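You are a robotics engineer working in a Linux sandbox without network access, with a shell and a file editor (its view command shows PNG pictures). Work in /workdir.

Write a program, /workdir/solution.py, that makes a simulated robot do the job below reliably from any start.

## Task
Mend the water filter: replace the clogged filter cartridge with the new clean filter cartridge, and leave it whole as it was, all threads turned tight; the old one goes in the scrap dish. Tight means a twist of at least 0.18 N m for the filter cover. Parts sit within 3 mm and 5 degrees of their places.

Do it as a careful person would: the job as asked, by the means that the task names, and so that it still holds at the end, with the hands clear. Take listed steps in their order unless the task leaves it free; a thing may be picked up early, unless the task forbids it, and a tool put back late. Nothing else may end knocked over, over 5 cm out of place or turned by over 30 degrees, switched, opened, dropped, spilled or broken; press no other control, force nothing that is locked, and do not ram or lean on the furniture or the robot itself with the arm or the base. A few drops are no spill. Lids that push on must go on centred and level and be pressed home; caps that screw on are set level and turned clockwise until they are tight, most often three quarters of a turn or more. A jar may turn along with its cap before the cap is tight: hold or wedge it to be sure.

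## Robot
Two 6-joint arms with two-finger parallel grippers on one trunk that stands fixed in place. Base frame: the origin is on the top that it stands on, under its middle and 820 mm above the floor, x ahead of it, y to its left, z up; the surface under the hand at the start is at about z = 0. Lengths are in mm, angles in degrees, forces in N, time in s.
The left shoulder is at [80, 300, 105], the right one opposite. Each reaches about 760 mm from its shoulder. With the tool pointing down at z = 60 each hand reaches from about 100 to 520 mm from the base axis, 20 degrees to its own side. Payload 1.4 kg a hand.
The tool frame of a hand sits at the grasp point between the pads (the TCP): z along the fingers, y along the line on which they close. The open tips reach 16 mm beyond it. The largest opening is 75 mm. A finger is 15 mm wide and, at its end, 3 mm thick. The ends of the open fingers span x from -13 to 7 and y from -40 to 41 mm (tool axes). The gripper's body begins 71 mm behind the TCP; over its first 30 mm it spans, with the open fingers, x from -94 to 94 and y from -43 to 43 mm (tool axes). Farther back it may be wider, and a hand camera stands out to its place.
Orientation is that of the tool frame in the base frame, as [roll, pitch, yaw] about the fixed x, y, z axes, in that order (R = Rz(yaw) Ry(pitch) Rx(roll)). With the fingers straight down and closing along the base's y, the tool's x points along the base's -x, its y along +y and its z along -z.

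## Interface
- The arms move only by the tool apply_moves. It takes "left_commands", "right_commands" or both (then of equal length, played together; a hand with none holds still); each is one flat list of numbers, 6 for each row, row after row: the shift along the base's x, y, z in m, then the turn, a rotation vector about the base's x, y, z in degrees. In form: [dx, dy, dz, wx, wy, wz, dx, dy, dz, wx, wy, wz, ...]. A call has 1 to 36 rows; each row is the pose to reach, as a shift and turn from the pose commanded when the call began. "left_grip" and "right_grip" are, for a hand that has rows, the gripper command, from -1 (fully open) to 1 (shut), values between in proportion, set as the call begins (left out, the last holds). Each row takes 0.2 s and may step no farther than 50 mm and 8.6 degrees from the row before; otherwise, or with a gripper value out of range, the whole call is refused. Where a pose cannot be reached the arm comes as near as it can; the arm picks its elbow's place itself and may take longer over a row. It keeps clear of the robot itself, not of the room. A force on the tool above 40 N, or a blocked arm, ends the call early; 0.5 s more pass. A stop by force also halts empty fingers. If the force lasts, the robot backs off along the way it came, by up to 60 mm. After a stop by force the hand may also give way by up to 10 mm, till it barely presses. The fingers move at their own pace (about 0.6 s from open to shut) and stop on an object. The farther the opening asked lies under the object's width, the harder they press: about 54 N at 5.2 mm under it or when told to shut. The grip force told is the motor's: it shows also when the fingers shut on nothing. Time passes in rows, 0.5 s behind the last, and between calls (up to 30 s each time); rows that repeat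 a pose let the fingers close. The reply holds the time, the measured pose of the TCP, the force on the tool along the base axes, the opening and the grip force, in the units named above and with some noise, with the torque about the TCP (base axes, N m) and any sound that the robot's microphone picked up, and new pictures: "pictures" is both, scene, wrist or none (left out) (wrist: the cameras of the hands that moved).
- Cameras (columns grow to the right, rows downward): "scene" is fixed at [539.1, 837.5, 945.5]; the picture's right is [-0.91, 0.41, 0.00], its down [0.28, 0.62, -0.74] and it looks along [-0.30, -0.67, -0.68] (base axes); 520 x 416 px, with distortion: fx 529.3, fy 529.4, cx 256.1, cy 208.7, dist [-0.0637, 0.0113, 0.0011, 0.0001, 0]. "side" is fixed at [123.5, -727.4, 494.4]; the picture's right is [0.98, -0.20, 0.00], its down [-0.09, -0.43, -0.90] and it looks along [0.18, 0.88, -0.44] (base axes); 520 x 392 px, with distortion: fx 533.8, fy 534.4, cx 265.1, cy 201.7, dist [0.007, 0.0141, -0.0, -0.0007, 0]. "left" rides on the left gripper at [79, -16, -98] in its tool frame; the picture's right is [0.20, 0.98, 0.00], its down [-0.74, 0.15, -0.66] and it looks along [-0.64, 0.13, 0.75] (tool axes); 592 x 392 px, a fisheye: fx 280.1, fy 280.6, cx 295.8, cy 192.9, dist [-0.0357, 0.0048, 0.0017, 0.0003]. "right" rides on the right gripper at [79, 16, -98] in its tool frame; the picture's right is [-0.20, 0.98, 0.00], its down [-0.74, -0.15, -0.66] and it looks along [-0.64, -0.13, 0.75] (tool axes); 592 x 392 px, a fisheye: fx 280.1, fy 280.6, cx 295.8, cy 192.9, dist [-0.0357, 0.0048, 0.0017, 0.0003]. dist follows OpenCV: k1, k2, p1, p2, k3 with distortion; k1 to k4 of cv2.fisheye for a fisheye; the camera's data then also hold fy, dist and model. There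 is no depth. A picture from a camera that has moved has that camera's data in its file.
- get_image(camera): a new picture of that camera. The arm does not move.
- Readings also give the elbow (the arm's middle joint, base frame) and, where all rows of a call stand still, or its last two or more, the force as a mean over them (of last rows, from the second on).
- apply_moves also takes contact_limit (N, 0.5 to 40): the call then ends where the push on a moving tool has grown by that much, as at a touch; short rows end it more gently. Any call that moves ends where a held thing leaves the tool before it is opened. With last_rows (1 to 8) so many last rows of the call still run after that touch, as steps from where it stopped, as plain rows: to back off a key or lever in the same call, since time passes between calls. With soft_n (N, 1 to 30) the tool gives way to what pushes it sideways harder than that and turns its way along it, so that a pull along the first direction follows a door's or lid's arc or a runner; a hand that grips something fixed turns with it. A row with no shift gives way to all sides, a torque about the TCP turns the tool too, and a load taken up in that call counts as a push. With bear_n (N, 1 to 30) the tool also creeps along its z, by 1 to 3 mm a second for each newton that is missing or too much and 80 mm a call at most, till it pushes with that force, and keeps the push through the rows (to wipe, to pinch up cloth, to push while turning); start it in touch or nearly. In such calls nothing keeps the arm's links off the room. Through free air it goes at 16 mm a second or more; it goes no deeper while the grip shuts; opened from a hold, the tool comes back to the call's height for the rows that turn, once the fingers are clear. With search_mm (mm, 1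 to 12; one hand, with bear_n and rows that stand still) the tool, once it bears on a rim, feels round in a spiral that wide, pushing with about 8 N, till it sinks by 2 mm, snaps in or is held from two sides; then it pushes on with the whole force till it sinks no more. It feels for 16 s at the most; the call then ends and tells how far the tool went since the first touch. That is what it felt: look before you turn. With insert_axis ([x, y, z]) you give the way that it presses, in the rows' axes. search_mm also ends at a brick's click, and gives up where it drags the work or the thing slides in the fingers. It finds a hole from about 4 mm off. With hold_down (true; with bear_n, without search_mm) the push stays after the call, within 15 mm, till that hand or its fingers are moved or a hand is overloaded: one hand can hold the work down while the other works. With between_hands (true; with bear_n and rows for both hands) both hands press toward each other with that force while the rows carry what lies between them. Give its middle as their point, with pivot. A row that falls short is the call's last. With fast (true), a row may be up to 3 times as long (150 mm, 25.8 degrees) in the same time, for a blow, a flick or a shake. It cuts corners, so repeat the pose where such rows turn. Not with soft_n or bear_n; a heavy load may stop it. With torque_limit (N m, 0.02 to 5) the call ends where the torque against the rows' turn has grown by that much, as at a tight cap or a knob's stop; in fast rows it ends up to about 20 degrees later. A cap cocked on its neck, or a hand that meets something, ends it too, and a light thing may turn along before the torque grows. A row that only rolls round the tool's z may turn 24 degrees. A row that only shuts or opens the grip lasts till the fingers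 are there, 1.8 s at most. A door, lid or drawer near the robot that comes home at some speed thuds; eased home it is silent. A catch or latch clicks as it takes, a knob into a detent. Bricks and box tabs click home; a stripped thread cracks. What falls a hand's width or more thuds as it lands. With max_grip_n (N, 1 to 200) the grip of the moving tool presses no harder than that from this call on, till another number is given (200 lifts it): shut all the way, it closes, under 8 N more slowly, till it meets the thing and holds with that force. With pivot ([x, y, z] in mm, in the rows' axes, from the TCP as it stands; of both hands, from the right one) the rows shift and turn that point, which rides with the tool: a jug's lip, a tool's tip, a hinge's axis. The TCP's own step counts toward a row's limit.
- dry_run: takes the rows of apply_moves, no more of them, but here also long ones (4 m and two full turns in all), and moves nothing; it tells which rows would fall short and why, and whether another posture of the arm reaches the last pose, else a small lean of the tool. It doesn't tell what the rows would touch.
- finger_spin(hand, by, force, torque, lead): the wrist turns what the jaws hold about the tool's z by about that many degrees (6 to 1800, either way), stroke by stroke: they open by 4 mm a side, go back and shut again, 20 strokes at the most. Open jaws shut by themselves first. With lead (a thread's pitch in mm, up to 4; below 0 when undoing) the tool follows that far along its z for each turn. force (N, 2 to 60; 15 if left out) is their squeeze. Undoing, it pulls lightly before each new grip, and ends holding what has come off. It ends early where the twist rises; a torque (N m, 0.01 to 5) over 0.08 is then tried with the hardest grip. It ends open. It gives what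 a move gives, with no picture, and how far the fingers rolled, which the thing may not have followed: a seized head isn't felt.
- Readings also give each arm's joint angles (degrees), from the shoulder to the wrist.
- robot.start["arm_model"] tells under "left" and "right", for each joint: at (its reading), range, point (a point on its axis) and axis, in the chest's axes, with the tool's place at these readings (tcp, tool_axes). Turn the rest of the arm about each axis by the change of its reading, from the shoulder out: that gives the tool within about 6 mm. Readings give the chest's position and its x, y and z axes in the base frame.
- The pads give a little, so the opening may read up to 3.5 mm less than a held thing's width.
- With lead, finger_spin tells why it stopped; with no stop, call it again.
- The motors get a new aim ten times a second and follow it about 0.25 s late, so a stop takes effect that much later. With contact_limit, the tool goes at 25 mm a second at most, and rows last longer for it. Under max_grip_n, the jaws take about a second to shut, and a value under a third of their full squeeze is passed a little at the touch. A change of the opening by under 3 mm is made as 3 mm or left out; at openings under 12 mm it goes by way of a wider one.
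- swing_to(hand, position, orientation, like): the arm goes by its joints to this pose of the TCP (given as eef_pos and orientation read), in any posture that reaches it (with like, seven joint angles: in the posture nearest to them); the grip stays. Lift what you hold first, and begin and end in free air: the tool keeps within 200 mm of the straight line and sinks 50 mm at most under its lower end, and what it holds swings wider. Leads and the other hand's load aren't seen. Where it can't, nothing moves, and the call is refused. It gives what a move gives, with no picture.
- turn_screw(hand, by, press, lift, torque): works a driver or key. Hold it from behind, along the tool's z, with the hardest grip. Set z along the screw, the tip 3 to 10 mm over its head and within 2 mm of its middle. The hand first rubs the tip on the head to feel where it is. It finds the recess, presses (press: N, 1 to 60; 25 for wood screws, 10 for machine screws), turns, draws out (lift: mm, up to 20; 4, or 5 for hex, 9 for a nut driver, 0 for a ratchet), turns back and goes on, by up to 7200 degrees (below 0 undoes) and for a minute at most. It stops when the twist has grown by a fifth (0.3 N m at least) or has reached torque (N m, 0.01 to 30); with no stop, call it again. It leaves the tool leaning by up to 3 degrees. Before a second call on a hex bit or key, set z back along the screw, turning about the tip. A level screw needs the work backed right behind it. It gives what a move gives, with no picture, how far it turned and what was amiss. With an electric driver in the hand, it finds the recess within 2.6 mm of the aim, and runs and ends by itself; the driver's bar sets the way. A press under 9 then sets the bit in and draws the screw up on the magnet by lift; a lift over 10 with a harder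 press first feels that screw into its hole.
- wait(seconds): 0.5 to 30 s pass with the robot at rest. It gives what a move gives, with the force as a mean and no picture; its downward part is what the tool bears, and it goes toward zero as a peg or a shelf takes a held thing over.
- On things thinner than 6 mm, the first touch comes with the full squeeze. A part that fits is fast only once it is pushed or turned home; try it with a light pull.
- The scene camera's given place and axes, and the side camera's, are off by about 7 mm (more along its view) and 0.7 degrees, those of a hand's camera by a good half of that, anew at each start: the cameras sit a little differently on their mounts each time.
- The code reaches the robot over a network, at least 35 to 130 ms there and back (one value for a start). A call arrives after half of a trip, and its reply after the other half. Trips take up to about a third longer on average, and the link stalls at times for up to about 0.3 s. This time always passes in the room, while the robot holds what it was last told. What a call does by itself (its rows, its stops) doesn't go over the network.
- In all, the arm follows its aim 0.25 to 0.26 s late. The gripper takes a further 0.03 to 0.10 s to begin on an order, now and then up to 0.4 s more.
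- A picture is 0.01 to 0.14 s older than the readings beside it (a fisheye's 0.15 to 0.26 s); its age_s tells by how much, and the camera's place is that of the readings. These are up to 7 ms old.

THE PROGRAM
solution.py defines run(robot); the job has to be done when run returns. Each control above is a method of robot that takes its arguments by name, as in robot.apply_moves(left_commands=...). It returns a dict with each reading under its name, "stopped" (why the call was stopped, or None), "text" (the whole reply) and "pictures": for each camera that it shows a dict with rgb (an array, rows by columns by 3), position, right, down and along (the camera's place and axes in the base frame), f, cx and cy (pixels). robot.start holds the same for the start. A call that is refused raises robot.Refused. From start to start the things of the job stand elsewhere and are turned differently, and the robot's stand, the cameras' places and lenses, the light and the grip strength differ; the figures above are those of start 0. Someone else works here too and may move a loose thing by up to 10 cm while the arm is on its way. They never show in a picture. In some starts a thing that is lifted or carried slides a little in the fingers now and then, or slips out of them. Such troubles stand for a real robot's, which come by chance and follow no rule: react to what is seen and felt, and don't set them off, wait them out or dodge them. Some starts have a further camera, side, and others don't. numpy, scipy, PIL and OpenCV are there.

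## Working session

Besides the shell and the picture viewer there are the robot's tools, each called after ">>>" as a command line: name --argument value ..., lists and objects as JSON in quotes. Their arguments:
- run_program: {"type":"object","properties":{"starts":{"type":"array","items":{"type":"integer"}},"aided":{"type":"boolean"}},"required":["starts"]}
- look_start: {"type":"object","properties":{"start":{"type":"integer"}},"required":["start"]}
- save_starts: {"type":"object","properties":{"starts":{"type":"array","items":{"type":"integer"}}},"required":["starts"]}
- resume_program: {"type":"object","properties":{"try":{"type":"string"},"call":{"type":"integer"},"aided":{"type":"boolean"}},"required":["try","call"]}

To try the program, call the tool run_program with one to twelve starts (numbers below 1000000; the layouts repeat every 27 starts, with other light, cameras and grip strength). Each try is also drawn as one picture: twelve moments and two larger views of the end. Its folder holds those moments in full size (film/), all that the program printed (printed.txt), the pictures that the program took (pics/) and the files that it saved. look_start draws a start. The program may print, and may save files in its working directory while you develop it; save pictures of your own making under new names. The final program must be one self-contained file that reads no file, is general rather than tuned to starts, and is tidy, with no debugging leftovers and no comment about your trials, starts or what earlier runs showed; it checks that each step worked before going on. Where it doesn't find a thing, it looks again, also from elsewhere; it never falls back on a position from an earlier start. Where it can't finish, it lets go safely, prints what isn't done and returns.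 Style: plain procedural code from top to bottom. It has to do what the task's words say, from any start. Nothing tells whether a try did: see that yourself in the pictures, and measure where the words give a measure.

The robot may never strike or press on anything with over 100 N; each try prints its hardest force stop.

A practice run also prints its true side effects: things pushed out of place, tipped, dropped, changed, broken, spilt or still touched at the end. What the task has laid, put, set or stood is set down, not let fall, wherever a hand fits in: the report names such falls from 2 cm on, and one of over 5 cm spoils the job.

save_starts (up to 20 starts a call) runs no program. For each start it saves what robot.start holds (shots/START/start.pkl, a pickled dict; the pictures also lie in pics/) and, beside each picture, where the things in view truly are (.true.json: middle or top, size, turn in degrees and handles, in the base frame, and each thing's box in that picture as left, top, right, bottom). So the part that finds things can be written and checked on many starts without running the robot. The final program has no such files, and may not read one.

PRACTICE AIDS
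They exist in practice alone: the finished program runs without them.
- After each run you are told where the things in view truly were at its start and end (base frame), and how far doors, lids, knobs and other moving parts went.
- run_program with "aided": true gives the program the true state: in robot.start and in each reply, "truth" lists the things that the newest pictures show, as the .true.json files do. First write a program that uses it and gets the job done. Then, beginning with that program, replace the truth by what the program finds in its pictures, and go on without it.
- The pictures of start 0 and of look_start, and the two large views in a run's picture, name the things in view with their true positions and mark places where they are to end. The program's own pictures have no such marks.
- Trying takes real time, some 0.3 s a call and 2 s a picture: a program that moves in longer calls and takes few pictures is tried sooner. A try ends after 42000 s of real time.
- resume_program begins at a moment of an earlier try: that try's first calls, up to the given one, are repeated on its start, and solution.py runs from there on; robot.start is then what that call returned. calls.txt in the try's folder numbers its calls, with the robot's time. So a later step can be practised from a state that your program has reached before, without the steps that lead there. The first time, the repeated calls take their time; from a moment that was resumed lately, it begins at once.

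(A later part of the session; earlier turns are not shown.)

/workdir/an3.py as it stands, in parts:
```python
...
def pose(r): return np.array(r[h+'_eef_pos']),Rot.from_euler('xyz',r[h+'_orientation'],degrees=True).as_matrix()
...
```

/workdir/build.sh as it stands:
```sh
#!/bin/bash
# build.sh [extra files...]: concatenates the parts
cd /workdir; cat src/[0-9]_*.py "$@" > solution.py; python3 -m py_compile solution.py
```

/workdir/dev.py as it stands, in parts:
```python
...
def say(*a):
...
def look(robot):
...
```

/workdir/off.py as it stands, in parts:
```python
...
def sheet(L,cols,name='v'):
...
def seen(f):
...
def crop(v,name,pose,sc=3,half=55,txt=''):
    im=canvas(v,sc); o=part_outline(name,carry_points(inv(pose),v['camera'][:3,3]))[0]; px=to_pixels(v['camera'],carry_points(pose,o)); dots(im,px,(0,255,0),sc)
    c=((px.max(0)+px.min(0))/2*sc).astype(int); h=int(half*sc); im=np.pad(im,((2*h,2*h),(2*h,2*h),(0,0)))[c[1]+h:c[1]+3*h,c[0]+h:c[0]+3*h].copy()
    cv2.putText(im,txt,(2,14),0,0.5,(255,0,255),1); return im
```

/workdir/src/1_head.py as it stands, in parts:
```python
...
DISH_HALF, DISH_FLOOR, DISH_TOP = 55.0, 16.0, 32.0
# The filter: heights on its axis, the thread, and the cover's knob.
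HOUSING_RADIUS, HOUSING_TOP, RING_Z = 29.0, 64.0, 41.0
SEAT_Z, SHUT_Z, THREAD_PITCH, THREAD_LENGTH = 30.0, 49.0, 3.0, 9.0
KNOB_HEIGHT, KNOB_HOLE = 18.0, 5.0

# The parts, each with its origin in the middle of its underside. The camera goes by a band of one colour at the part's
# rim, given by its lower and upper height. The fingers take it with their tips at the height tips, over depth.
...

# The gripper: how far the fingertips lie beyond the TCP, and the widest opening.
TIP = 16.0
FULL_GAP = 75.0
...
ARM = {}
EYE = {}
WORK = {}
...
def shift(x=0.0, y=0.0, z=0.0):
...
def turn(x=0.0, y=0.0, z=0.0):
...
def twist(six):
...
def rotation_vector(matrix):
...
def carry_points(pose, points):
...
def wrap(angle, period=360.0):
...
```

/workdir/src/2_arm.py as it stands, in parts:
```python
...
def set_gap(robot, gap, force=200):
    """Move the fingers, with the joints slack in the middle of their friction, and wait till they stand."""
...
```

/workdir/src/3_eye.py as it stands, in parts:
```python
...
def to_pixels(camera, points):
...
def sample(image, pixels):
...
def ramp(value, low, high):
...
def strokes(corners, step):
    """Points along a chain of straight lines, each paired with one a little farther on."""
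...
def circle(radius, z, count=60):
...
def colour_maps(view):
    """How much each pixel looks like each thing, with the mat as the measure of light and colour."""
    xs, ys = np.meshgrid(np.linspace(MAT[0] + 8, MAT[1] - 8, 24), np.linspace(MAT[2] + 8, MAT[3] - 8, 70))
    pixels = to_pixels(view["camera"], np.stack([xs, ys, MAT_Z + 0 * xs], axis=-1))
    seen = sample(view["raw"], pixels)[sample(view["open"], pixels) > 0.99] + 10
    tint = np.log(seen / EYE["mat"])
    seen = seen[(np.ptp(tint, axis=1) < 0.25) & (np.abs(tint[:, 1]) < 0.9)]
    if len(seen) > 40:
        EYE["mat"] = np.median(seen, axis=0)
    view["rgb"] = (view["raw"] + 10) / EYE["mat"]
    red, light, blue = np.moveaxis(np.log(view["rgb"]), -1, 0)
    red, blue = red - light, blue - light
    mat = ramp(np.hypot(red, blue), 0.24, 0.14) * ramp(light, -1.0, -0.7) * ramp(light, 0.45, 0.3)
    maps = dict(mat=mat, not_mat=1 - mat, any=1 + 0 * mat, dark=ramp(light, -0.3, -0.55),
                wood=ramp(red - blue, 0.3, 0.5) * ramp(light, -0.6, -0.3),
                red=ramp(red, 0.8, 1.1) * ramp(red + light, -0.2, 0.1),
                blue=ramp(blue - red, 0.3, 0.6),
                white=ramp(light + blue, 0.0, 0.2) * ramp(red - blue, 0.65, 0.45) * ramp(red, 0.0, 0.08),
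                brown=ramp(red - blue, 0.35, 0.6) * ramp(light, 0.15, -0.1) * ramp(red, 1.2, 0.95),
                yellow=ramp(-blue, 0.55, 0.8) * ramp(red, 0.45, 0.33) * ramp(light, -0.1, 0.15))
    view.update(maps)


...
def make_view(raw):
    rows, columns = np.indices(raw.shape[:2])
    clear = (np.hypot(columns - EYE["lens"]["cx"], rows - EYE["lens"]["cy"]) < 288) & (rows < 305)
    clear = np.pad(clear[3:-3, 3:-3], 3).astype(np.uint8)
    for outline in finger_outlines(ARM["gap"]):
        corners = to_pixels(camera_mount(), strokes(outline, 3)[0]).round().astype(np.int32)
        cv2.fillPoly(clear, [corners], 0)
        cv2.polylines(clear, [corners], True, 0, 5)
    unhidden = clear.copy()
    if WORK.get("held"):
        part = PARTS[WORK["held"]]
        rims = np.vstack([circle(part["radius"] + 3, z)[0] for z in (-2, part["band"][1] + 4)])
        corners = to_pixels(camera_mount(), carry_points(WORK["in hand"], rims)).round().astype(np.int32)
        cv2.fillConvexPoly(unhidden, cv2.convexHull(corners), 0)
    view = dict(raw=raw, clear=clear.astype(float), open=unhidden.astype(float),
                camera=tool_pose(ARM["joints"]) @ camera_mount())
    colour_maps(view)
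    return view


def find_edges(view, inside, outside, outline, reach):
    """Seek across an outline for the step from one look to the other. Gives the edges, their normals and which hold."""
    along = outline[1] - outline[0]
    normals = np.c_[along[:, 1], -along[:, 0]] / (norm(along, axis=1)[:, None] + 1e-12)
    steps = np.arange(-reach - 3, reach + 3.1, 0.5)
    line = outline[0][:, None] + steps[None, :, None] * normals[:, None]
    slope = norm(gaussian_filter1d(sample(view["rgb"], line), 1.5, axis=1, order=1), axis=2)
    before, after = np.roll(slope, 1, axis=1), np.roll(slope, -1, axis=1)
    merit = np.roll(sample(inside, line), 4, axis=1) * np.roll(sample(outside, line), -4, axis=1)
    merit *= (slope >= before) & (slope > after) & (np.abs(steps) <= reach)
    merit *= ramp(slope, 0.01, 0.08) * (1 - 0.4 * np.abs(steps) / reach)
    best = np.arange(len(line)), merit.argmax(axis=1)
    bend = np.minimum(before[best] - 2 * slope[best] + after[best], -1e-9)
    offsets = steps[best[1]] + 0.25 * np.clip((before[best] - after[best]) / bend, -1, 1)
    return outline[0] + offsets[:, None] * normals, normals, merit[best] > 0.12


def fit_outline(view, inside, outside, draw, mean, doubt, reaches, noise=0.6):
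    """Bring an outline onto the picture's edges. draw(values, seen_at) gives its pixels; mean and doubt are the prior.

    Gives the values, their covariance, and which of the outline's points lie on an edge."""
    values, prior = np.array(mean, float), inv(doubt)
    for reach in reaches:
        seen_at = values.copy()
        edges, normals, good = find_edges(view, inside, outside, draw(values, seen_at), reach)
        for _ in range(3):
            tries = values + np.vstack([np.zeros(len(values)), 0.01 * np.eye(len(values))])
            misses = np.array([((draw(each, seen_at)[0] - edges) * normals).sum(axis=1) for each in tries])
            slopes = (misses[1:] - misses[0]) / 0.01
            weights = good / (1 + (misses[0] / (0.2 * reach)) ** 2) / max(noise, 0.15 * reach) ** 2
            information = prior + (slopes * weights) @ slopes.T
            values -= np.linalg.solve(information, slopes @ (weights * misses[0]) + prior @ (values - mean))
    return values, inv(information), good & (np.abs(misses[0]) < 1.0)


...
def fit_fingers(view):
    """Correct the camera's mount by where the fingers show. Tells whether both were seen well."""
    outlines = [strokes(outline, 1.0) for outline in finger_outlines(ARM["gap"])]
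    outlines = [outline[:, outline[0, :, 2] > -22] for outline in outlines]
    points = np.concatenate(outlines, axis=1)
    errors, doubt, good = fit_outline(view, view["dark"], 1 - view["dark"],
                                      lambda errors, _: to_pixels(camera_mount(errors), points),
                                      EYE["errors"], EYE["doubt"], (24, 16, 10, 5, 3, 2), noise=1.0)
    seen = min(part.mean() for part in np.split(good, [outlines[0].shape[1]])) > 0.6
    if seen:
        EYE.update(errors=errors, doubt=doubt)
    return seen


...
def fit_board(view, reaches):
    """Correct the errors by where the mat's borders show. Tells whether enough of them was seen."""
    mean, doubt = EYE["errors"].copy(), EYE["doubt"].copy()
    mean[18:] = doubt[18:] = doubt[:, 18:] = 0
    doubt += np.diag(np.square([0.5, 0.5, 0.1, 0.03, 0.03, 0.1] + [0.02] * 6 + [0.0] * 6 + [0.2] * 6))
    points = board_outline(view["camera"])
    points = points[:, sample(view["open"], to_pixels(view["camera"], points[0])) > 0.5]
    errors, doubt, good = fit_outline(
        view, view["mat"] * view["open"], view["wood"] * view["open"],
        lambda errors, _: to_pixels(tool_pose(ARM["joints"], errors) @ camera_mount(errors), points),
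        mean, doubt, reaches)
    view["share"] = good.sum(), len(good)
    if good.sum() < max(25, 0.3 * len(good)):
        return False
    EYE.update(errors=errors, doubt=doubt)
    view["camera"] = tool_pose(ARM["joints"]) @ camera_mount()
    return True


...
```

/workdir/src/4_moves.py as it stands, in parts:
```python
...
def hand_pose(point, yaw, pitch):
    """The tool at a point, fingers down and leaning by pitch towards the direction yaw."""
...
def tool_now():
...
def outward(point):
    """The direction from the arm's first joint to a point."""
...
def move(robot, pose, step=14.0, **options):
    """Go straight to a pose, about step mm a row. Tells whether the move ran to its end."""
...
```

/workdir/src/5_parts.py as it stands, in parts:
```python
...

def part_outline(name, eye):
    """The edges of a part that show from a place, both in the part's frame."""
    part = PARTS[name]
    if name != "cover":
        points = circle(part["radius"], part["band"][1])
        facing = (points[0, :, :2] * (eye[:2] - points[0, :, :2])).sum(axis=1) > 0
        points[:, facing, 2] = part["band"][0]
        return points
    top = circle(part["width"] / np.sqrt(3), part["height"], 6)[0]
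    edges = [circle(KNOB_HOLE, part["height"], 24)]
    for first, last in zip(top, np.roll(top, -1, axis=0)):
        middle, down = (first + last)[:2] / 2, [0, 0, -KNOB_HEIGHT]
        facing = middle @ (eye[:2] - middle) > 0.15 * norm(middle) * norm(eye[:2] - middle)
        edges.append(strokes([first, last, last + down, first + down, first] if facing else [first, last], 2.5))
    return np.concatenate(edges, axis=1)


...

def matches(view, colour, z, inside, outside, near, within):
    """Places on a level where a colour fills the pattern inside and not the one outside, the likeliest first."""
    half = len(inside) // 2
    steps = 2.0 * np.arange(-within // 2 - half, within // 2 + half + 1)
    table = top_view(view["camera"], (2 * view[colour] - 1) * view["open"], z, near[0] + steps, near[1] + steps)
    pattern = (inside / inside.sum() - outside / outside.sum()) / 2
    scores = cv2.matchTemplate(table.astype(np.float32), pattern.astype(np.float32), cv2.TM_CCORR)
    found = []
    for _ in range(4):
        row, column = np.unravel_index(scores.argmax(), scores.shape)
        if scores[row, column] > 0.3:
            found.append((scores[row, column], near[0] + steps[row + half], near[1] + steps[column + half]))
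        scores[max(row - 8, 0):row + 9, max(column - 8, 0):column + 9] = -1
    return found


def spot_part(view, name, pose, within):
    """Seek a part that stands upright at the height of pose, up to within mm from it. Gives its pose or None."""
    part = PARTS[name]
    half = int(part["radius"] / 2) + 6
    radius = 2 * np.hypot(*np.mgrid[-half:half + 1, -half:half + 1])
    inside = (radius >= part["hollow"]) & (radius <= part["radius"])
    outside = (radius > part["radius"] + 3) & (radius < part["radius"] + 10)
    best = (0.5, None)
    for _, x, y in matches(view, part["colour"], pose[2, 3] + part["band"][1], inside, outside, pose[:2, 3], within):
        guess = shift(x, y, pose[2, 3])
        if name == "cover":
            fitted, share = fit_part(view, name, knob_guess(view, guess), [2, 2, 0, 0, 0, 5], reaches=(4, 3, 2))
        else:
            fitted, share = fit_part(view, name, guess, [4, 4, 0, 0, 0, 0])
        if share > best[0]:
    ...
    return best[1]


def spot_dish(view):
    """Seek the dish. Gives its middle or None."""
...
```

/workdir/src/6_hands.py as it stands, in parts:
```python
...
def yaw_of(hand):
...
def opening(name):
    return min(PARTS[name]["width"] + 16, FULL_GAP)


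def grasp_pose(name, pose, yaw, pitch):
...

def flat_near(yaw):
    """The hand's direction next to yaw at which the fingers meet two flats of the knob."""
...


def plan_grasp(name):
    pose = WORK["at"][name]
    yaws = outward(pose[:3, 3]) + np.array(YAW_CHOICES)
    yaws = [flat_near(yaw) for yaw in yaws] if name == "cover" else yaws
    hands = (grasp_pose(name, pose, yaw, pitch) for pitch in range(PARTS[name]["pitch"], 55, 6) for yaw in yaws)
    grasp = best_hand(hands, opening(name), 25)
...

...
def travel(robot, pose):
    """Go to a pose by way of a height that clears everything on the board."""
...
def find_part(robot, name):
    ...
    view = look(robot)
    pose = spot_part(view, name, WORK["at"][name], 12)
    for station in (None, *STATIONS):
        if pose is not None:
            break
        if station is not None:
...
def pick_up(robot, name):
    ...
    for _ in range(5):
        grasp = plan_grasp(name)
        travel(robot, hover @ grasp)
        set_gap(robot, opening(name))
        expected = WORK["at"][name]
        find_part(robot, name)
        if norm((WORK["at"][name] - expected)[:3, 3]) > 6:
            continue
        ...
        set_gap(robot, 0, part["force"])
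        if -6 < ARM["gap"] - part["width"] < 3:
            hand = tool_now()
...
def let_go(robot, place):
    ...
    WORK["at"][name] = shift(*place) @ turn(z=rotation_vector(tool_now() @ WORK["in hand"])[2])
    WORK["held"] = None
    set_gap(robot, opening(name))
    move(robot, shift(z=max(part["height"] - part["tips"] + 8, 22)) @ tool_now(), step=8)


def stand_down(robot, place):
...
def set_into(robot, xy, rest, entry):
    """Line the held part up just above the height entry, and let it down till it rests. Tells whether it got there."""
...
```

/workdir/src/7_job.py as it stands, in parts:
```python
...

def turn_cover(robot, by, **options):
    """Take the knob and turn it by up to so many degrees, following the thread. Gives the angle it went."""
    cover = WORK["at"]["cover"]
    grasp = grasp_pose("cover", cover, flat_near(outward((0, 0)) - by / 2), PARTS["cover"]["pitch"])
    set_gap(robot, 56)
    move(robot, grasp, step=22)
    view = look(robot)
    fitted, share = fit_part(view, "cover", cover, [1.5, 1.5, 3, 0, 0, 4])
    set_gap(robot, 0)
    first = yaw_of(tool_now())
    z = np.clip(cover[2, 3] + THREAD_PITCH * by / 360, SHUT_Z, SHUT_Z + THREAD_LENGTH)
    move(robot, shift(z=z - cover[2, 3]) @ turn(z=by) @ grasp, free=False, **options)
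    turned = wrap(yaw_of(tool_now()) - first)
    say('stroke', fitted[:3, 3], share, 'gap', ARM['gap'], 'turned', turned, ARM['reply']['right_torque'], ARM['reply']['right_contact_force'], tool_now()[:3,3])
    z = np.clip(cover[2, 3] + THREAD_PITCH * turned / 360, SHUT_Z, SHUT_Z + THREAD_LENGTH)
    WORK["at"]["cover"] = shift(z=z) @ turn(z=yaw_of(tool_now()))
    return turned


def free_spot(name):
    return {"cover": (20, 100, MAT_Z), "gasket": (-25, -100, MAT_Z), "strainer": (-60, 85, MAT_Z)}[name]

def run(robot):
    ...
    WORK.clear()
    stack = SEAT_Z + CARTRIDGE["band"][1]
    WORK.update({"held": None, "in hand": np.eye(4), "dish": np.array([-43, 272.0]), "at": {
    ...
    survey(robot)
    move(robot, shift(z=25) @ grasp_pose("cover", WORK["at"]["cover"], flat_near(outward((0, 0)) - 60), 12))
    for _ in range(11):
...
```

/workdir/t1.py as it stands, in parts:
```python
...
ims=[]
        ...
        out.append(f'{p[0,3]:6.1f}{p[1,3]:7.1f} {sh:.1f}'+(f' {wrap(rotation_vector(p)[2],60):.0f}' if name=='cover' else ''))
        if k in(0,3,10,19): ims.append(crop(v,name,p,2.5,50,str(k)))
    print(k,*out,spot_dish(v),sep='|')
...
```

View /workdir/tmp/v.png

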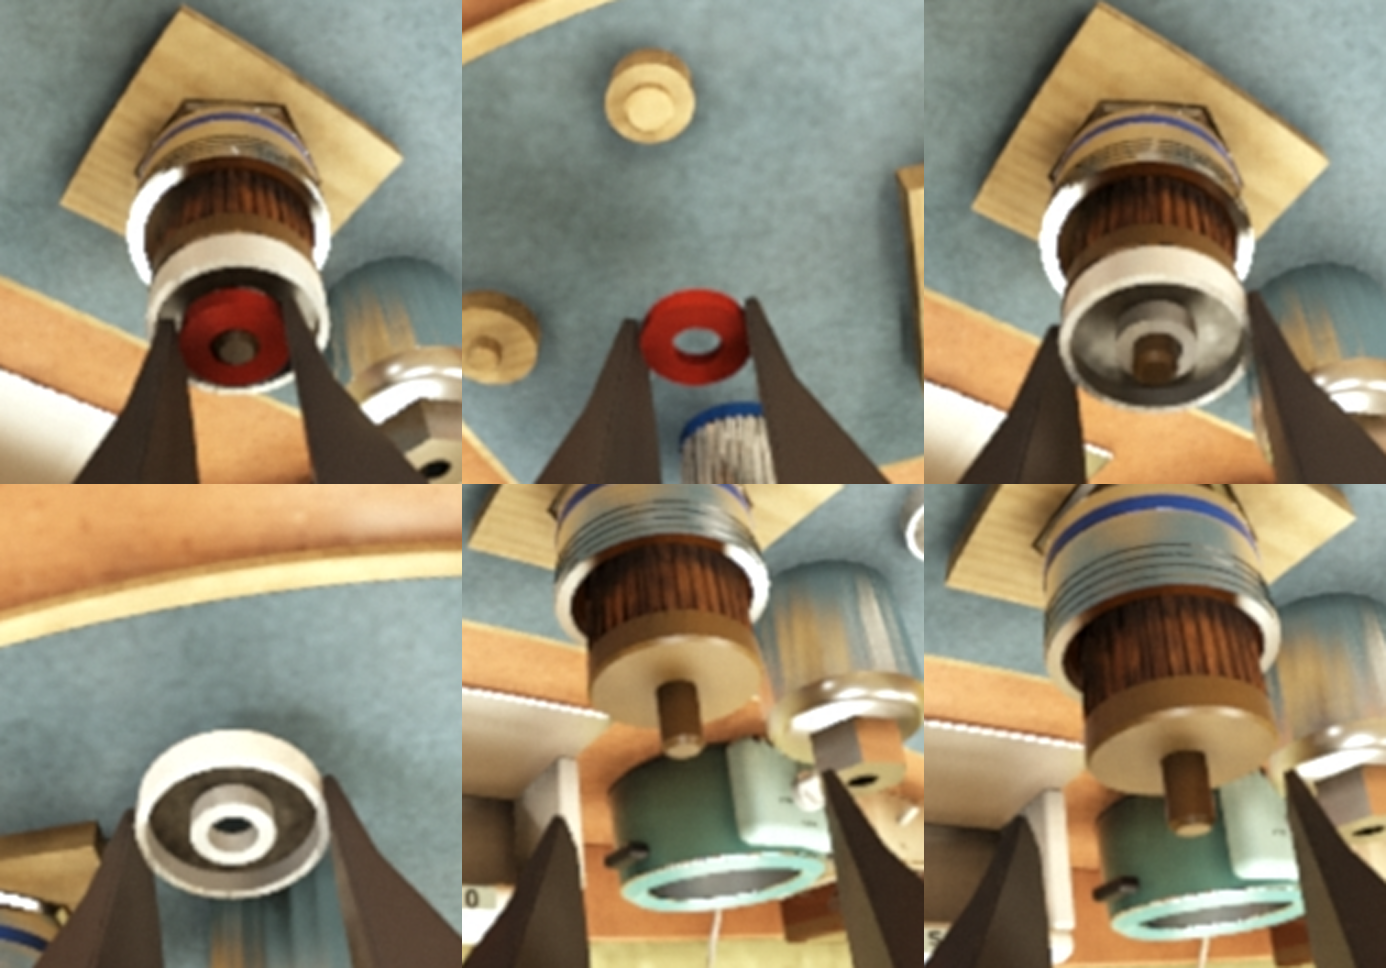

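```bash
cd /workdir && python3 - <<'EOF'
s=open('src/1_head.py').read()
a=s.index('# The parts, each'); b=s.index('# The gripper')
s=s[:a]+'''# The parts, each with its origin in the middle of its underside. The camera goes by the colour of the face at the height
# face, by rims (radius, height, which half shows) and by walls (radius, from, to). The fingers take a part with their
# tips at the height tips, over a length depth, leaning by pitch.
CARTRIDGE = dict(radius=21.0, height=76.0, face=60.0, hollow=0.0, tips=42.0, depth=18.0, force=30,
                 rims=((21.0, 60.0, "both"), (21.0, 52.5, "near"), (4.5, 76.0, "far"), (21.0, 0.0, "near")),
                 walls=((4.5, 61.0, 75.0), (20.5, 2.0, 50.0)))
PARTS = {
    "cover": dict(radius=32.0, height=78.0, face=56.0, hollow=0.0, colour="not_mat", tips=30.0, depth=20.0, force=200,
                  pitch=10, rims=((5.0, 78.0, "both"), (32.0, 0.0, "near")), walls=((32.0, 2.0, 50.0),)),
    "gasket": dict(radius=12.5, height=5.0, face=5.0, hollow=6.5, colour="red", tips=0.0, depth=4.0, force=6, pitch=5,
                   rims=((12.5, 5.0, "far"), (12.5, 0.0, "near"), (5.5, 5.0, "near")), walls=()),
    "strainer": dict(radius=21.0, height=9.0, face=7.0, hollow=17.0, colour="white", tips=2.0, depth=6.0, force=15,
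                     pitch=5, walls=(),
                     rims=((21.0, 9.0, "far"), (21.0, 0.0, "near"), (19.5, 9.0, "near"), (5.5, 9.0, "near"))),
    "old cartridge": dict(CARTRIDGE, colour="tan", pitch=35),
    "new cartridge": dict(CARTRIDGE, colour="blue", pitch=5),
}

'''+s[b:]
s=s.replace('KNOB_HEIGHT, KNOB_HOLE = 18.0, 5.0','KNOB_RADIUS, KNOB_HEIGHT = 18.5, 18.0')
open('src/1_head.py','w').write(s)
s=open('src/3_eye.py').read()
s=s.replace('''red=ramp(red, 0.8, 1.1) * ramp(red + light, -0.2, 0.1),''','''red=ramp(red, 0.8, 1.05) * ramp(red - blue, 2.0 * red, 1.5 * red + 1e-9),''').replace('''ramp(red - blue, 2.0 * red, 1.5 * red + 1e-9)''','''ramp(blue, -0.6, -0.4)''')
s=s.replace('''brown=ramp(red - blue, 0.35, 0.6) * ramp(light, 0.15, -0.1) * ramp(red, 1.2, 0.95),''','''tan=ramp(red - blue, 0.3, 0.5) * ramp(red, 1.2, 0.95),''')
s=s.replace('''for z in (-2, part["band"][1] + 4)])''','''for z in (-2, part["face"] + 4)])''')
open('src/3_eye.py','w').write(s)
s=open('src/5_parts.py').read()
a=s.index('def part_outline'); b=s.index('def matches')
s=s[:a]+'''def part_outline(name, pose, camera):
    """The edges of a part that the camera can see, in the part's frame."""
    part, edges = PARTS[name], []
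    eye = carry_points(inv(pose), camera[:3, 3])[:2]
    for radius, z, half in part["rims"]:
        points = circle(radius, z, int(1.6 * radius) + 20)
        near = (points[0, :, :2] * (eye - points[0, :, :2])).sum(axis=1) > 0
        edges.append(points if half == "both" else points[:, near == (half == "near")])
    for radius, low, high in part["walls"]:
        for side in (-1, 1) if norm(eye) > 1.2 * radius else ():
            angle = np.arctan2(eye[1], eye[0]) + side * np.arccos(radius / norm(eye))
            ends = [(radius * np.cos(angle), radius * np.sin(angle), z) for z in (low, high)]
            edges.append(strokes(ends[::-side], 3.5))
    if name == "cover":
        top = circle(KNOB_RADIUS, part["height"], 6)[0]
        for first, last in zip(top, np.roll(top, -1, axis=0)):
            middle, down = (first + last)[:2] / 2, [0, 0, -KNOB_HEIGHT]
            facing = middle @ (eye - middle) > 0.15 * norm(middle) * norm(eye - middle)
            edges.append(strokes([first, last, last + down, first + down, first] if facing else [first, last], 2.5))
    edges = np.concatenate(edges, axis=1)
    places = carry_points(pose, edges[0])
    return edges[:, (norm(places[:, :2], axis=1) > HOUSING_RADIUS - 3) | (places[:, 2] > HOUSING_TOP + 6)]


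def best_guess(view, name, pose, steps, yaws=(0,)):
    """The pose, of those shifted by steps and turned by yaws, at which a part's edges lie on the most contrast."""
    best = (-1.0, pose)
    for yaw in yaws:
        turned = pose @ turn(z=yaw)
        points = carry_points(turned, part_outline(name, turned, view["camera"])[0])
        scores = sample(view["contrast"], to_pixels(view["camera"], points + steps[:, None])).mean(axis=1)
        if scores.max() > best[0]:
            best = scores.max(), shift(*steps[scores.argmax()]) @ turned
    return best[1]


def fit_part(view, name, pose, spread, frame=None, reaches=(4, 3, 2)):
    """Fit a part that may be off by spread, three shifts and three turns in a frame. Gives its pose and how well it fits."""
    frame = shift(*pose[:3, 3]) if frame is None else frame
    outline = part_outline(name, pose, view["camera"])

    def placed(values):
        return frame @ twist(values) @ inv(frame) @ pose

    def draw(values):
        return to_pixels(view["camera"], carry_points(placed(values), outline))

    doubt = np.diag(np.square(spread) + 1e-6)
    values, _, good = fit_outline(view, view["clear"], view["clear"], draw, np.zeros(6), doubt, reaches)
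    shown = (sample(view["clear"], draw(values)[0]) > 0.5).sum()
    return placed(values), good.sum() / max(shown, 0.5 * len(good))


'''+s[b:]
a=s.index('    best = (0.5, None)'); b=s.index('def spot_dish')
s=s[:a]+'''    steps = np.mgrid[-7:7.1:0.7, -7:7.1:0.7, 0:1].reshape(3, -1).T
    best = (0.55, None)
    for _, x, y in matches(view, part["colour"], pose[2, 3] + part["face"], inside, outside, pose[:2, 3], within):
        guess = best_guess(view, name, shift(x, y, pose[2, 3]), steps, range(-30, 30, 5) if name == "cover" else (0,))
        fitted, share = fit_part(view, name, guess, [2, 2, 0, 0.5, 0.5, 5 * (name == "cover")])
        if share > best[0]:
            best = share, fitted
    return best[1]


'''+s[b:]
open('src/5_parts.py','w').write(s)
s=open('src/3_eye.py').read()
s=s.replace('draw(values, seen_at) gives','draw(values) gives').replace("        seen_at = values.copy()\n","").replace('draw(values, seen_at)','draw(values)').replace('draw(each, seen_at)','draw(each)').replace('lambda errors, _:','lambda errors:')
s=s.replace('''    view.update(maps)
''','''    slope = np.hypot(*(norm(cv2.Sobel(view["rgb"], -1, *order), axis=2) for order in ((1, 0), (0, 1))))
    view.update(maps, contrast=cv2.GaussianBlur(np.sqrt(np.minimum(slope, 1.5)), (0, 0), 0.8) * view["clear"])
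''').replace(" any=1 + 0 * mat,","")
open('src/3_eye.py','w').write(s)
s=open('off.py').read()
s=s.replace("o=part_outline(name,carry_points(inv(pose),v['camera'][:3,3]))[0]","o=part_outline(name,pose,v['camera'])[0]")
open('off.py','w').write(s)
EOF
sed -i 's/if k in(0,3,10,19)/if k in(0,10)/' t1.py; cat >> t1.py <<'EOF'
for k,name in ((19,'gasket'),(20,'gasket'),(22,'strainer'),(23,'strainer'),(24,'old cartridge'),(25,'old cartridge'),(17,'cover')):
    v=seen(f'runs/014_start0/w{k:03d}.pkl')
    if WORK['held']: p,s=fit_part(v,name,tool_now()@WORK['in hand'],[2,2,1,1,1,2])
    else: p=spot_part(v,name,shift(z=30),12); s=fit_part(v,name,p,[1,1,0,0,0,0])[1] if p is not None else 0
    print(k,name,s,None if p is None else (p[:3,3],rotation_vector(p)))
    if p is not None: ims.append(crop(v,name,p,2.5,50 if k!=17 else 50,str(k)))
sheet(ims,5)
EOF
python3 t1.py
```

```text
0|  -0.6   -0.7 1.0|   0.1   -0.8 0.6|  50.6 -109.1 0.8| -12.2  114.8 0.8 -3|[-40.  278.7]
1|  -0.9   -0.5 1.0|  -0.3   -0.9 0.6|  50.7 -109.3 0.6| -11.9  114.6 0.7 -2|None
2|  -0.5    0.7 1.0|  -0.3    0.1 0.6|  50.1 -107.7 0.9|      -        |None
3|  -0.8   -0.7 0.9|  -0.2   -0.5 0.6|  50.2 -108.8 0.9| -12.3  114.7 0.9 -3|[-42.  284.7]
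4|  -0.9   -1.0 0.9|  -0.6   -0.6 0.6|  50.0 -108.5 0.9|      -        |None
5|  -0.7   -1.3 1.0|      -        |      -        | -12.1  114.5 0.9 -4|[-46.  286.7]
6|  -0.5   -0.9 1.0|  -0.7   -0.4 0.6|      -        | -12.1  114.7 0.9 -4|[-50.  282.7]
7|  -2.5    0.3 0.7|  -0.8   -0.7 0.6|      -        |      -        |[-44.  288.7]
8|  -1.0   -0.7 1.0|  -0.5   -0.4 0.7|  50.1 -108.8 0.9|      -        |[-44.  284.7]
9|  -1.0   -1.0 0.8|  -0.4   -0.6 0.6|  50.5 -108.9 0.9|      -        |[-42.  286.7]
10|  -0.9   -1.2 0.9|      -        |  50.2 -108.8 0.8| -12.3  114.4 0.9 -3|[-42.  286.7]
11|  -1.2   -0.5 0.8|      -        |  48.4 -106.7 0.6| -12.1  114.6 0.9 -3|[-44.  288.7]
12|  -0.8   -1.0 0.9|   0.1   -3.0 0.6|  50.0 -108.8 0.9| -12.3  114.3 0.8 -3|None
13|      -        |      -        |  49.8 -108.4 0.8|      -        |None
14|      -        |      -        |  50.3 -108.9 0.8|      -        |None
15|      -        |      -        |  50.8 -108.9 0.9|      -        |[-40.  286.7]
16|      -        |      -        |  51.4 -109.0 0.7|      -        |[-36.  280.7]
17|      -        |      -        |      -        |      -        |None
18|      -        |      -        |      -        |      -        |[-40.  286.7]
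19|      -        |      -        |      -        |      -        |None
20|      -        |      -        |  50.6 -108.9 0.9| -12.0  114.1 0.9 -3|[-36.  276.7]
21|  -1.2   -1.0 0.9|  -0.5   -1.0 0.6|  50.6 -108.4 0.8| -12.0  114.4 0.9 -3|[-42.  284.7]
22|      -        |      -        |      -        | -11.7  114.6 0.8 -3|[-40.  280.7]
23|      -        |      -        |      -        |      -        |[-38.  282.7]
24|  -0.7   -0.6 1.0|  -0.1   -0.9 0.6|  50.4 -109.3 0.9| -12.2  114.7 0.8 -3|[-40.  278.7]
19 gasket 0.8205128205128205 (array([ -0.19,  -0.26, 100.03]), array([ 0.66, -1.43, -0.28]))
20 gasket 0.975 (array([-27.01, -99.73,  39.62]), array([  0.44,  -0.53, -52.41]))
22 strainer 0.726027397260274 (array([-0.72,  0.94, 89.67]), array([-1.14,  3.73,  0.02]))
23 strainer 0.7464788732394366 (array([-60.89,  86.31,  39.76]), array([  0.24,   0.2 , -43.73]))
24 old cartridge 0 None
25 old cartridge 0.7403846153846154 (array([-0.75, -0.54, 30.  ]), array([-0.23,  0.25,  0.  ]))
17 cover 0.7313432835820896 (array([21.46, 97.99, 34.62]), array([-0.5 , -0.44, -6.75]))
```

View /workdir/tmp/v.png

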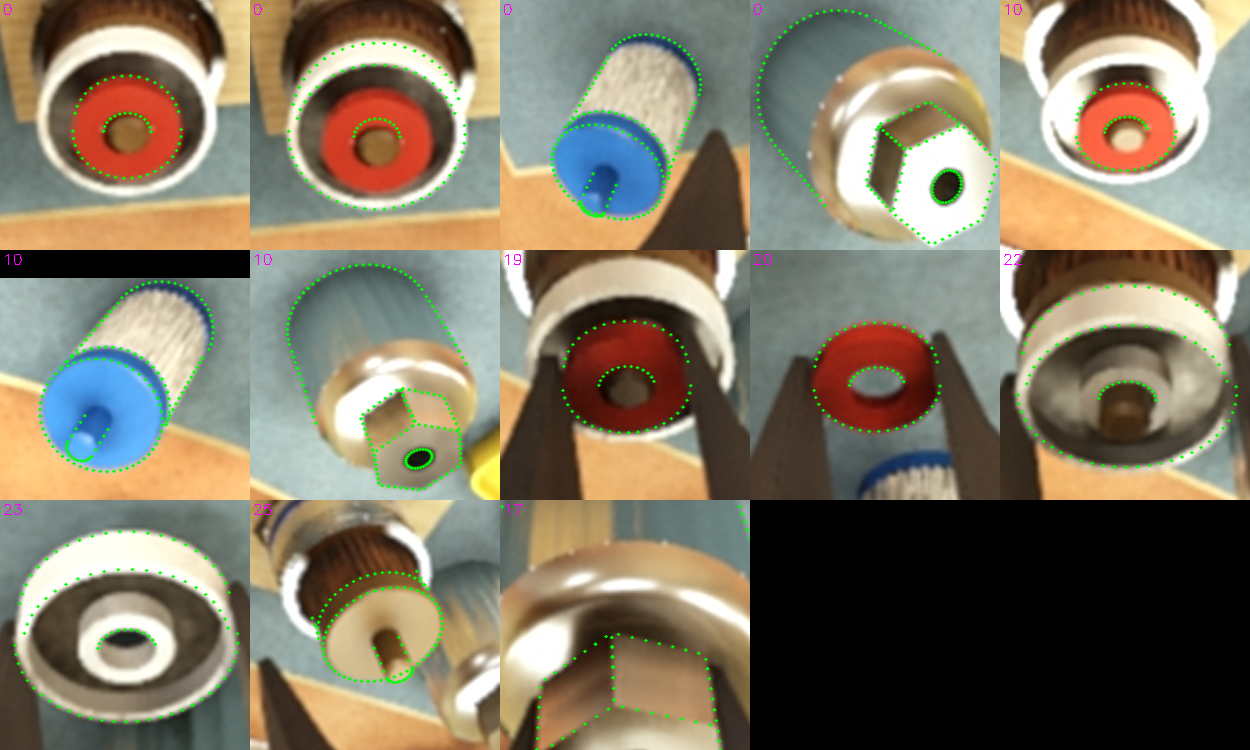

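```bash
cd /workdir && python3 - <<'EOF'
s=open('src/3_eye.py').read()
s=s.replace('''def find_edges(view, inside, outside, outline, reach):
    """Seek across an outline for the step from one look to the other. Gives the edges, their normals and which hold."""''','''def find_edges(view, looks, outline, reach):
    """Seek across an outline for a step between looks, a list of pairs of maps for its inner and its outer side.

    Gives the edges, their normals, and which of them are good."""''')
s=s.replace('''    merit = np.roll(sample(inside, line), 4, axis=1) * np.roll(sample(outside, line), -4, axis=1)
''','''    merit = sum(np.roll(sample(inner, line), 3, axis=1) * np.roll(sample(outer, line), -4, axis=1)
                for inner, outer in looks)
''')
s=s.replace('def fit_outline(view, inside, outside, draw,','def fit_outline(view, looks, draw,').replace('find_edges(view, inside, outside, draw','find_edges(view, looks, draw')
s=s.replace('fit_outline(view, view["dark"], 1 - view["dark"],','fit_outline(view, [(view["dark"], 1 - view["dark"])],')
s=s.replace('view, view["mat"] * view["open"], view["wood"] * view["open"],','view, [(view["mat"] * view["open"], view["wood"] * view["open"])],')
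s=s.replace('white=ramp(light + blue, 0.0, 0.2) * ramp(red - blue, 0.65, 0.45) * ramp(red, 0.0, 0.08),','white=ramp(light + blue, -0.3, 0.2) * ramp(red - blue, 0.65, 0.45) * ramp(red, 0.03, 0.1),')
open('src/3_eye.py','w').write(s)
s=open('src/5_parts.py').read()
s=s.replace('''    values, _, good = fit_outline(view, view["clear"], view["clear"], draw,''','''    colour, clear = view[PARTS[name]["colour"]], view["clear"]
    looks = [(0.4 * clear, clear), (0.6 * colour * clear, (1 - colour) * clear)]
    values, _, good = fit_outline(view, looks, draw,''')
s=s.replace('''        points = circle(radius, z, int(1.6 * radius) + 20)
''','''        points = circle(abs(radius), z, int(1.6 * abs(radius)) + 20)[::1 if radius > 0 else -1]
''')
open('src/5_parts.py','w').write(s)
s=open('src/1_head.py').read()
s=s.replace('(5.5, 5.0, "near")','(-5.5, 5.0, "near")').replace('(19.5, 9.0, "near"), (5.5, 9.0, "near")','(-19.0, 9.0, "near"), (-5.0, 9.0, "near")').replace('(5.0, 78.0, "both")','(-5.0, 78.0, "both")')
s=s.replace("by rims (radius, height, which half shows) and","by rims (radius, below 0 for a hole's, height, which half shows) and")
open('src/1_head.py','w').write(s)
EOF
cat > cal.py <<'EOF'
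from off import *
# per-rim residual radius / height, given poses fitted with the present model
def rimstats(items,name):
    part=PARTS[name]; rows={}
    for v,p,eye in items:
        EYE.update(eye)
        for i,rim in enumerate(part['rims']):
            for half in (('near','far') if rim[2]=='both' else (rim[2],)):
                keep=dict(part); part.update(rims=((rim[0],rim[1],half),),walls=())
                PARTS['_']=part; o=part_outline('_',p,v['camera']); part.update(keep)
                if o.shape[1]<3: continue
                px=to_pixels(v['camera'],carry_points(p,o)); c=v[part['colour']]; cl=v['clear']
                e,n,g=find_edges(v,[(0.4*cl,cl),(0.6*c*cl,(1-c)*cl)],px,3)
                def d(q): return ((to_pixels(v['camera'],carry_points(p,q))-px[0])*n).sum(1)
                rad=o[0].copy(); rad[:,:2]*=1+0.1/abs(rim[0]); up=o[0]+[0,0,0.1]
                rows.setdefault((rim,half),[]).append(np.c_[d(rad)*10,d(up)*10,((e-px[0])*n).sum(1)][g])
    for k,R in rows.items():
        R=np.vstack(R); w=np.ones(len(R))
        for _ in range(5):
            x=np.linalg.lstsq(R[:,:2]*w[:,None],R[:,2]*w,rcond=None)[0]; r=R[:,2]-R[:,:2]@x; w=1/np.sqrt(1+(r/0.4)**2)
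        print(name,k,len(R),'dr,dz',x,'med px',np.median(R[:,2]).round(2),'mad',np.median(abs(r)).round(2))
if __name__=='__main__':
    I={n:[] for n in PARTS}
    for f in sorted(glob.glob(sys.argv[1]+'/w*.pkl'))[int(sys.argv[2]):]:
        v=seen(f); out=[]
        B=inv(EYE['board']@twist(EYE['errors'][:6]))
        for name in list(I):
            if name==WORK['held'] or name not in WORK['at']: continue
            p=WORK['at'][name]
            if name=='old cartridge': p=shift(z=30)
            if name=='cover' and p[2,3]>30: continue
            p=spot_part(v,name,p,12)
            if p is not None and norm(p[:3,3]-v['camera'][:3,3])<260: I[name].append((v,p,dict(EYE))); out.append(f"{name[:3]} {p[0,3]:.1f} {p[1,3]:.1f} {fit_part(v,name,p,[1,1,0,0,0,1])[1]:.2f}")
        print(f[-7:-4],*out,sep=' | ')
    for n in I:
        if I[n]: rimstats(I[n],n)
EOF
python3 cal.py runs/014_start0 18 | awk 'NR<=12||NR>21'
```

```text
018 | gas 0.3 0.2 0.85 | str 0.7 0.6 0.64 | new 50.4 -109.1 0.86
019 | str 0.3 1.2 0.67 | new 50.7 -109.0 0.85
020 | str 0.2 1.9 0.91
021 | str -0.2 1.0 0.87 | new 50.5 -109.1 0.85
022 | gas -27.5 -100.0 0.68 | new 50.7 -109.1 0.85
023
024 | str -53.4 94.1 0.90 | new 51.2 -108.6 0.85
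025 | gas -27.4 -99.8 0.83
026 | str -53.3 93.5 1.00 | old -1.1 0.6 0.59
027 | str -53.5 93.9 0.91 | new 51.0 -108.3 0.80
028 | gas -27.2 -100.0 0.83
029 | str -53.4 93.4 1.00 | old -1.3 0.6 0.69
gasket ((12.5, 5.0, 'far'), 'far') 141 dr,dz [ 0.1  -0.53] med px -0.09 mad 0.17
gasket ((12.5, 0.0, 'near'), 'near') 115 dr,dz [-0.05  2.85] med px -0.78 mad 0.43
gasket ((-5.5, 5.0, 'near'), 'near') 79 dr,dz [-0.16 -0.25] med px 0.11 mad 0.08
strainer ((21.0, 9.0, 'far'), 'far') 389 dr,dz [ 0.22 -0.02] med px 0.19 mad 0.11
strainer ((21.0, 0.0, 'near'), 'near') 189 dr,dz [ 0.24 -0.3 ] med px 0.47 mad 0.22
strainer ((-19.0, 9.0, 'near'), 'near') 213 dr,dz [-0.11  0.1 ] med px 0.19 mad 0.17
strainer ((-5.0, 9.0, 'near'), 'near') 160 dr,dz [ 0.31 -0.14] med px -0.47 mad 0.19
old cartridge ((21.0, 60.0, 'both'), 'near') 38 dr,dz [0.62 2.69] med px 0.43 mad 1.12
old cartridge ((21.0, 60.0, 'both'), 'far') 111 dr,dz [-0.23  0.35] med px -0.07 mad 0.14
old cartridge ((21.0, 52.5, 'near'), 'near') 34 dr,dz [0.85 4.83] med px -0.31 mad 0.43
old cartridge ((4.5, 76.0, 'far'), 'far') 36 dr,dz [-1.17  2.  ] med px -0.46 mad 0.21
new cartridge ((21.0, 60.0, 'both'), 'near') 210 dr,dz [-0.08 -0.4 ] med px 0.31 mad 0.15
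new cartridge ((21.0, 60.0, 'both'), 'far') 247 dr,dz [-0.34 -0.54] med px -0.91 mad 0.13
new cartridge ((21.0, 52.5, 'near'), 'near') 213 dr,dz [-0.37 -0.03] med px -0.48 mad 0.13
new cartridge ((4.5, 76.0, 'far'), 'far') 121 dr,dz [-0.3   0.01] med px -0.31 mad 0.2
new cartridge ((21.0, 0.0, 'near'), 'near') 213 dr,dz [0.23 1.04] med px -0.41 mad 0.18
```

```bash
cd /workdir && python3 - <<'EOF'
s=open('src/1_head.py').read()
s=s.replace('(-5.0, 9.0, "near")','(-5.3, 9.0, "near")').replace('(21.0, 9.0, "far"), (21.0, 0.0, "near")','(21.2, 9.0, "far"), (21.2, 0.0, "near")')
s=s.replace('((21.0, 60.0, "both"), (21.0, 52.5, "near"), (4.5, 76.0, "far"), (21.0, 0.0, "near"))','((20.7, 59.7, "both"), (20.7, 52.5, "near"), (4.3, 76.0, "far"), (20.8, 0.0, "near"))')
s=s.replace('''    "new cartridge": dict(CARTRIDGE, colour="blue", pitch=5),
''','''    "new cartridge": dict(CARTRIDGE, colour="blue", pitch=5),
    "housing": dict(colour="blue", rims=((29.0, 39.3, "near"), (-29.0, 43.0, "near")), walls=()),
''')
s=s.replace('HOUSING_RADIUS, HOUSING_TOP, RING_Z = 29.0, 64.0, 41.0','HOUSING_RADIUS, HOUSING_TOP = 29.0, 64.0')
open('src/1_head.py','w').write(s)
s=open('src/6_hands.py').read()
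s=s.replace('min(PARTS[name]["width"] + 16, FULL_GAP)','min(2 * PARTS[name]["radius"] + 14, FULL_GAP)').replace('ARM["gap"] - part["width"]','ARM["gap"] - 2 * part["radius"]')
a=s.index('def flat_near'); b=s.index('def plan_grasp')
s=s[:a]+s[b:]
s=s.replace('''    yaws = [flat_near(yaw) for yaw in yaws] if name == "cover" else yaws
''','')
s=s.replace('''        if norm((WORK["at"][name] - expected)[:3, 3]) > 6:''','''        if norm((WORK["at"][name] - expected)[:3, 3]) > 12:''')
s=s.replace('''    pose = spot_part(view, name, WORK["at"][name], 12)
''','''    pose = spot_part(view, name, WORK["at"][name], 12)
    if pose is None and name == "old cartridge":
        pose = WORK["at"][name]
''')
s=s.replace('''        grasp = plan_grasp(name)
        move(robot, shift(z=0''','''        grasp = plan_grasp(name)
        if norm((tool_now() - grasp)[:2, 3]) > 2.5:
            move(robot, hover @ grasp)
        move(robot, shift(z=0''')
s=s.replace('''    WORK["held"] = None
    set_gap''','''    say("release", (tool_now() @ WORK["in hand"])[:3, 3], place, ARM["reply"]["right_contact_force"])
    WORK["held"] = None
    set_gap''')
s=s.replace('''@ tool_now(), step=8)
''','''@ tool_now(), step=8)
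    spot_part(look(robot), name, WORK["at"][name], 12)
''')
open('src/6_hands.py','w').write(s)
s=open('src/7_job.py').read()
a=s.index('def turn_cover'); b=s.index('def free_spot')
s=s[:a]+'''def turn_cover(robot, by, **options):
    """Take the cover and turn it by up to so many degrees, following the thread. Gives the angle it went."""
    cover = WORK["at"]["cover"]
    grasp = grasp_pose("cover", cover, outward((0, 0)) - by / 2, PARTS["cover"]["pitch"])
    set_gap(robot, FULL_GAP)
    move(robot, grasp, step=22)
    view = look(robot)
    fitted, share = fit_part(view, "cover", best_guess(view, "cover", cover, np.mgrid[-4:4.1:0.7, -4:4.1:0.7, 0:1].reshape(3, -1).T, range(-30, 30, 5)), [1.5, 1.5, 3, 1, 1, 4])
    housing = fit_part(view, "housing", np.eye(4), [1.5, 1.5, 0, 0, 0, 0])
    set_gap(robot, 0)
    first = yaw_of(tool_now())
    z = np.clip(cover[2, 3] + THREAD_PITCH * by / 360, SHUT_Z, SHUT_Z + THREAD_LENGTH)
    move(robot, shift(z=z - cover[2, 3]) @ turn(z=by) @ grasp, step=16, free=False, **options)
    turned = wrap(yaw_of(tool_now()) - first)
    say('stroke', fitted[:3, 3], rotation_vector(fitted), round(share,2), 'ring', housing[0][:2,3], round(housing[1],2), 'gap', ARM['gap'], 'turned', round(turned,1), ARM['reply']['right_torque'], ARM['reply']['right_contact_force'], tool_now()[:3,3])
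    z = np.clip(cover[2, 3] + THREAD_PITCH * turned / 360, SHUT_Z, SHUT_Z + THREAD_LENGTH)
    WORK["at"]["cover"] = shift(z=z) @ turn(z=rotation_vector(fitted)[2] + turned)
    return turned


'''+s[b:]
a=s.index('    move(robot, shift(z=25) @ grasp_pose')
s=s[:a]+'''    move(robot, shift(z=56) @ grasp_pose("cover", WORK["at"]["cover"], outward((0, 0)) - 80, 10))
    look(robot)
    for _ in range(8):
        turn_cover(robot, 160)
    set_gap(robot, FULL_GAP)
    move(robot, shift(z=56) @ tool_now())
    for name in ("cover", "gasket", "strainer"):
        pick_up(robot, name)
        stand_down(robot, free_spot(name))
    pick_up(robot, "old cartridge")
    stand_down(robot, (*WORK["dish"] - [5, 15], DISH_FLOOR))
    travel(robot, hand_pose((0, 0, 125), outward((0, 0)), 0))
    housing = fit_part(look(robot), "housing", np.eye(4), [1.5, 1.5, 0, 0, 0, 0])[0]
    move(robot, hand_pose((60, 50, 125), outward((0, 0)), 0))
    look(robot)
    pick_up(robot, "new cartridge")
    if set_into(robot, housing[:2, 3], SEAT_Z, HOUSING_TOP):
        let_go(robot, (0, 0, SEAT_Z))
        stub = spot_part(look(robot), "new cartridge", shift(z=SEAT_Z), 6)[:2, 3]
        for name, z in (("strainer", stack), ("gasket", stack + 9)):
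            pick_up(robot, name)
            if not set_into(robot, stub, z, SEAT_Z + 76):
                return
            let_go(robot, (*stub, z))
        pick_up(robot, "cover")
        if set_into(robot, housing[:2, 3], SHUT_Z + THREAD_LENGTH, HOUSING_TOP):
            let_go(robot, (0, 0, SHUT_Z + THREAD_LENGTH))
'''
s=s.replace('CARTRIDGE["band"][1]','CARTRIDGE["face"]')
open('src/7_job.py','w').write(s)
EOF
./build.sh dev.py; cat > lg.sh <<'EOF'
#!/bin/bash
# lg.sh dir [from-pattern]: log without view lines
grep -v "\] view " $1/log.txt | cut -c1-${2:-200}
EOF
chmod +x lg.sh
```

```text
(no output)
```

>>> run_program --starts '[0]' --aided true

```text
start 0: the program ran to its end; ended at 430 s after 255 calls; force stops 0; side effects: filter strainer is still touched; picture: runs/015_start0/film.png
truly, at the start (base frame, mm): clean filter cartridge middle [344.0, -200.0, 50.0], turned -95.0 degrees; filter cover middle [303.0, -89.0, 88.0], turned -95.0 degrees; filter scrap top [284.0, 186.0, 16.0], turned -95.0 degrees; hair dryer switch middle [391.0, 376.0, 48.0], turned to -0.0 degrees (shut 0.0, open 50.0); hair dryer middle [371.0, 344.0, 36.0], turned -95.0 degrees; roller heater switch middle [482.0, 244.0, 28.0], turned to -0.0 degrees (shut 0.0, open 50.0); curling wand cord middle [517.0, -347.0, 49.0]; roller heater lid middle [558.0, 313.0, 102.0], turned to -0.0 degrees (shut 0.0, open 95.0); hot roller middle [404.0, 432.0, 30.0], turned 85.0 degrees; toothbrush charger middle [531.0, -302.0, 17.0], turned -95.0 degrees; rechargeable cell middle [351.0, -418.0, 8.0], turned -75.0 degrees; nail lamp button middle [537.0, -177.0, 109.0], slid to -0.0 (shut 0.0, open 3.0); scrap dish middle [284.0, 186.0, 22.0], turned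 -95.0 degrees; roller heater middle [559.0, 313.0, 35.0], turned -95.0 degrees; sprung minus contact middle [474.0, -438.0, 24.0], slid to -0.0 (shut 0.0, open 4.0); battery charger middle [487.0, -439.0, 14.0], turned -95.0 degrees
truly, at the end (base frame, mm): clean filter cartridge middle [303.0, -90.0, 68.0], turned -74.0 degrees; mesh strainer middle [303.0, -90.0, 105.0], turned -87.0 degrees; filter gasket middle [269.0, -186.0, 15.0], turned -138.0 degrees; filter cover middle [331.0, 69.0, 51.0], turned 64.0 degrees; clogged filter cartridge middle [280.0, 173.0, 54.0], turned -68.0 degrees; filter scrap top [284.0, 186.0, 16.0], turned -95.0 degrees; water filter housing middle [304.0, -89.0, 38.0], turned -92.0 degrees; water filter work board middle [305.0, -16.0, 15.0], turned -95.0 degrees; hair dryer middle [371.0, 344.0, 36.0], turned -95.0 degrees; hair dryer switch middle [391.0, 376.0, 48.0], turned to -0.0 degrees (shut 0.0, open 50.0); hot roller middle [404.0, 432.0, 30.0], turned 85.0 degrees; wax heat dial middle [442.0, 97.0, 40.0], turned to 0.0 degrees (shut 0.0, open 140.0); nail lamp button middle [537.0, -177.0, 109.0], slid to -0.0 (shut 0.0, open 3.0); nail lamp middle [522.0, -120.0, 53.0], turned -95.0 degrees; cleaner start button middle [485.0, 515.0, 25.0], slid to -0.0 (shut 0.0, open 3.0); scrap dish middle [284.0, 186.0, 22.0], turned -95.0 degrees
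truly, parts that move: hair dryer switch turns from 0 (shut) to 50 (open) degrees: -0 at the start, -0 to -0 on the way, -0 at the end; roller heater switch turns from 0 (shut) to 50 (open) degrees: -0 at the start, -0 to -0 on the way, -0 at the end; roller heater lid turns from 0 (shut) to 95 (open) degrees: -0 at the start, -0 to -0 on the way, -0 at the end; nail lamp button slides from 0 (shut) to 3 (open) mm: -0 at the start, -0 to -0 on the way, -0 at the end; sprung minus contact slides from 0 (shut) to 4 (open) mm: -0 at the start, -0 to -0 on the way, -0 at the end; curling wand switch turns from 0 (shut) to 50 (open) degrees: -0 at the start, -0 to -0 on the way, -0 at the end; cleaner start button slides from 0 (shut) to 3 (open) mm: -0 at the start, -0 to -0 on the way, -0 at the end; ultrasonic cleaner lid turns from 0 (shut) to 100 (open) degrees: -0 at the start, -0 to -0 on the way, -0 at the end
```

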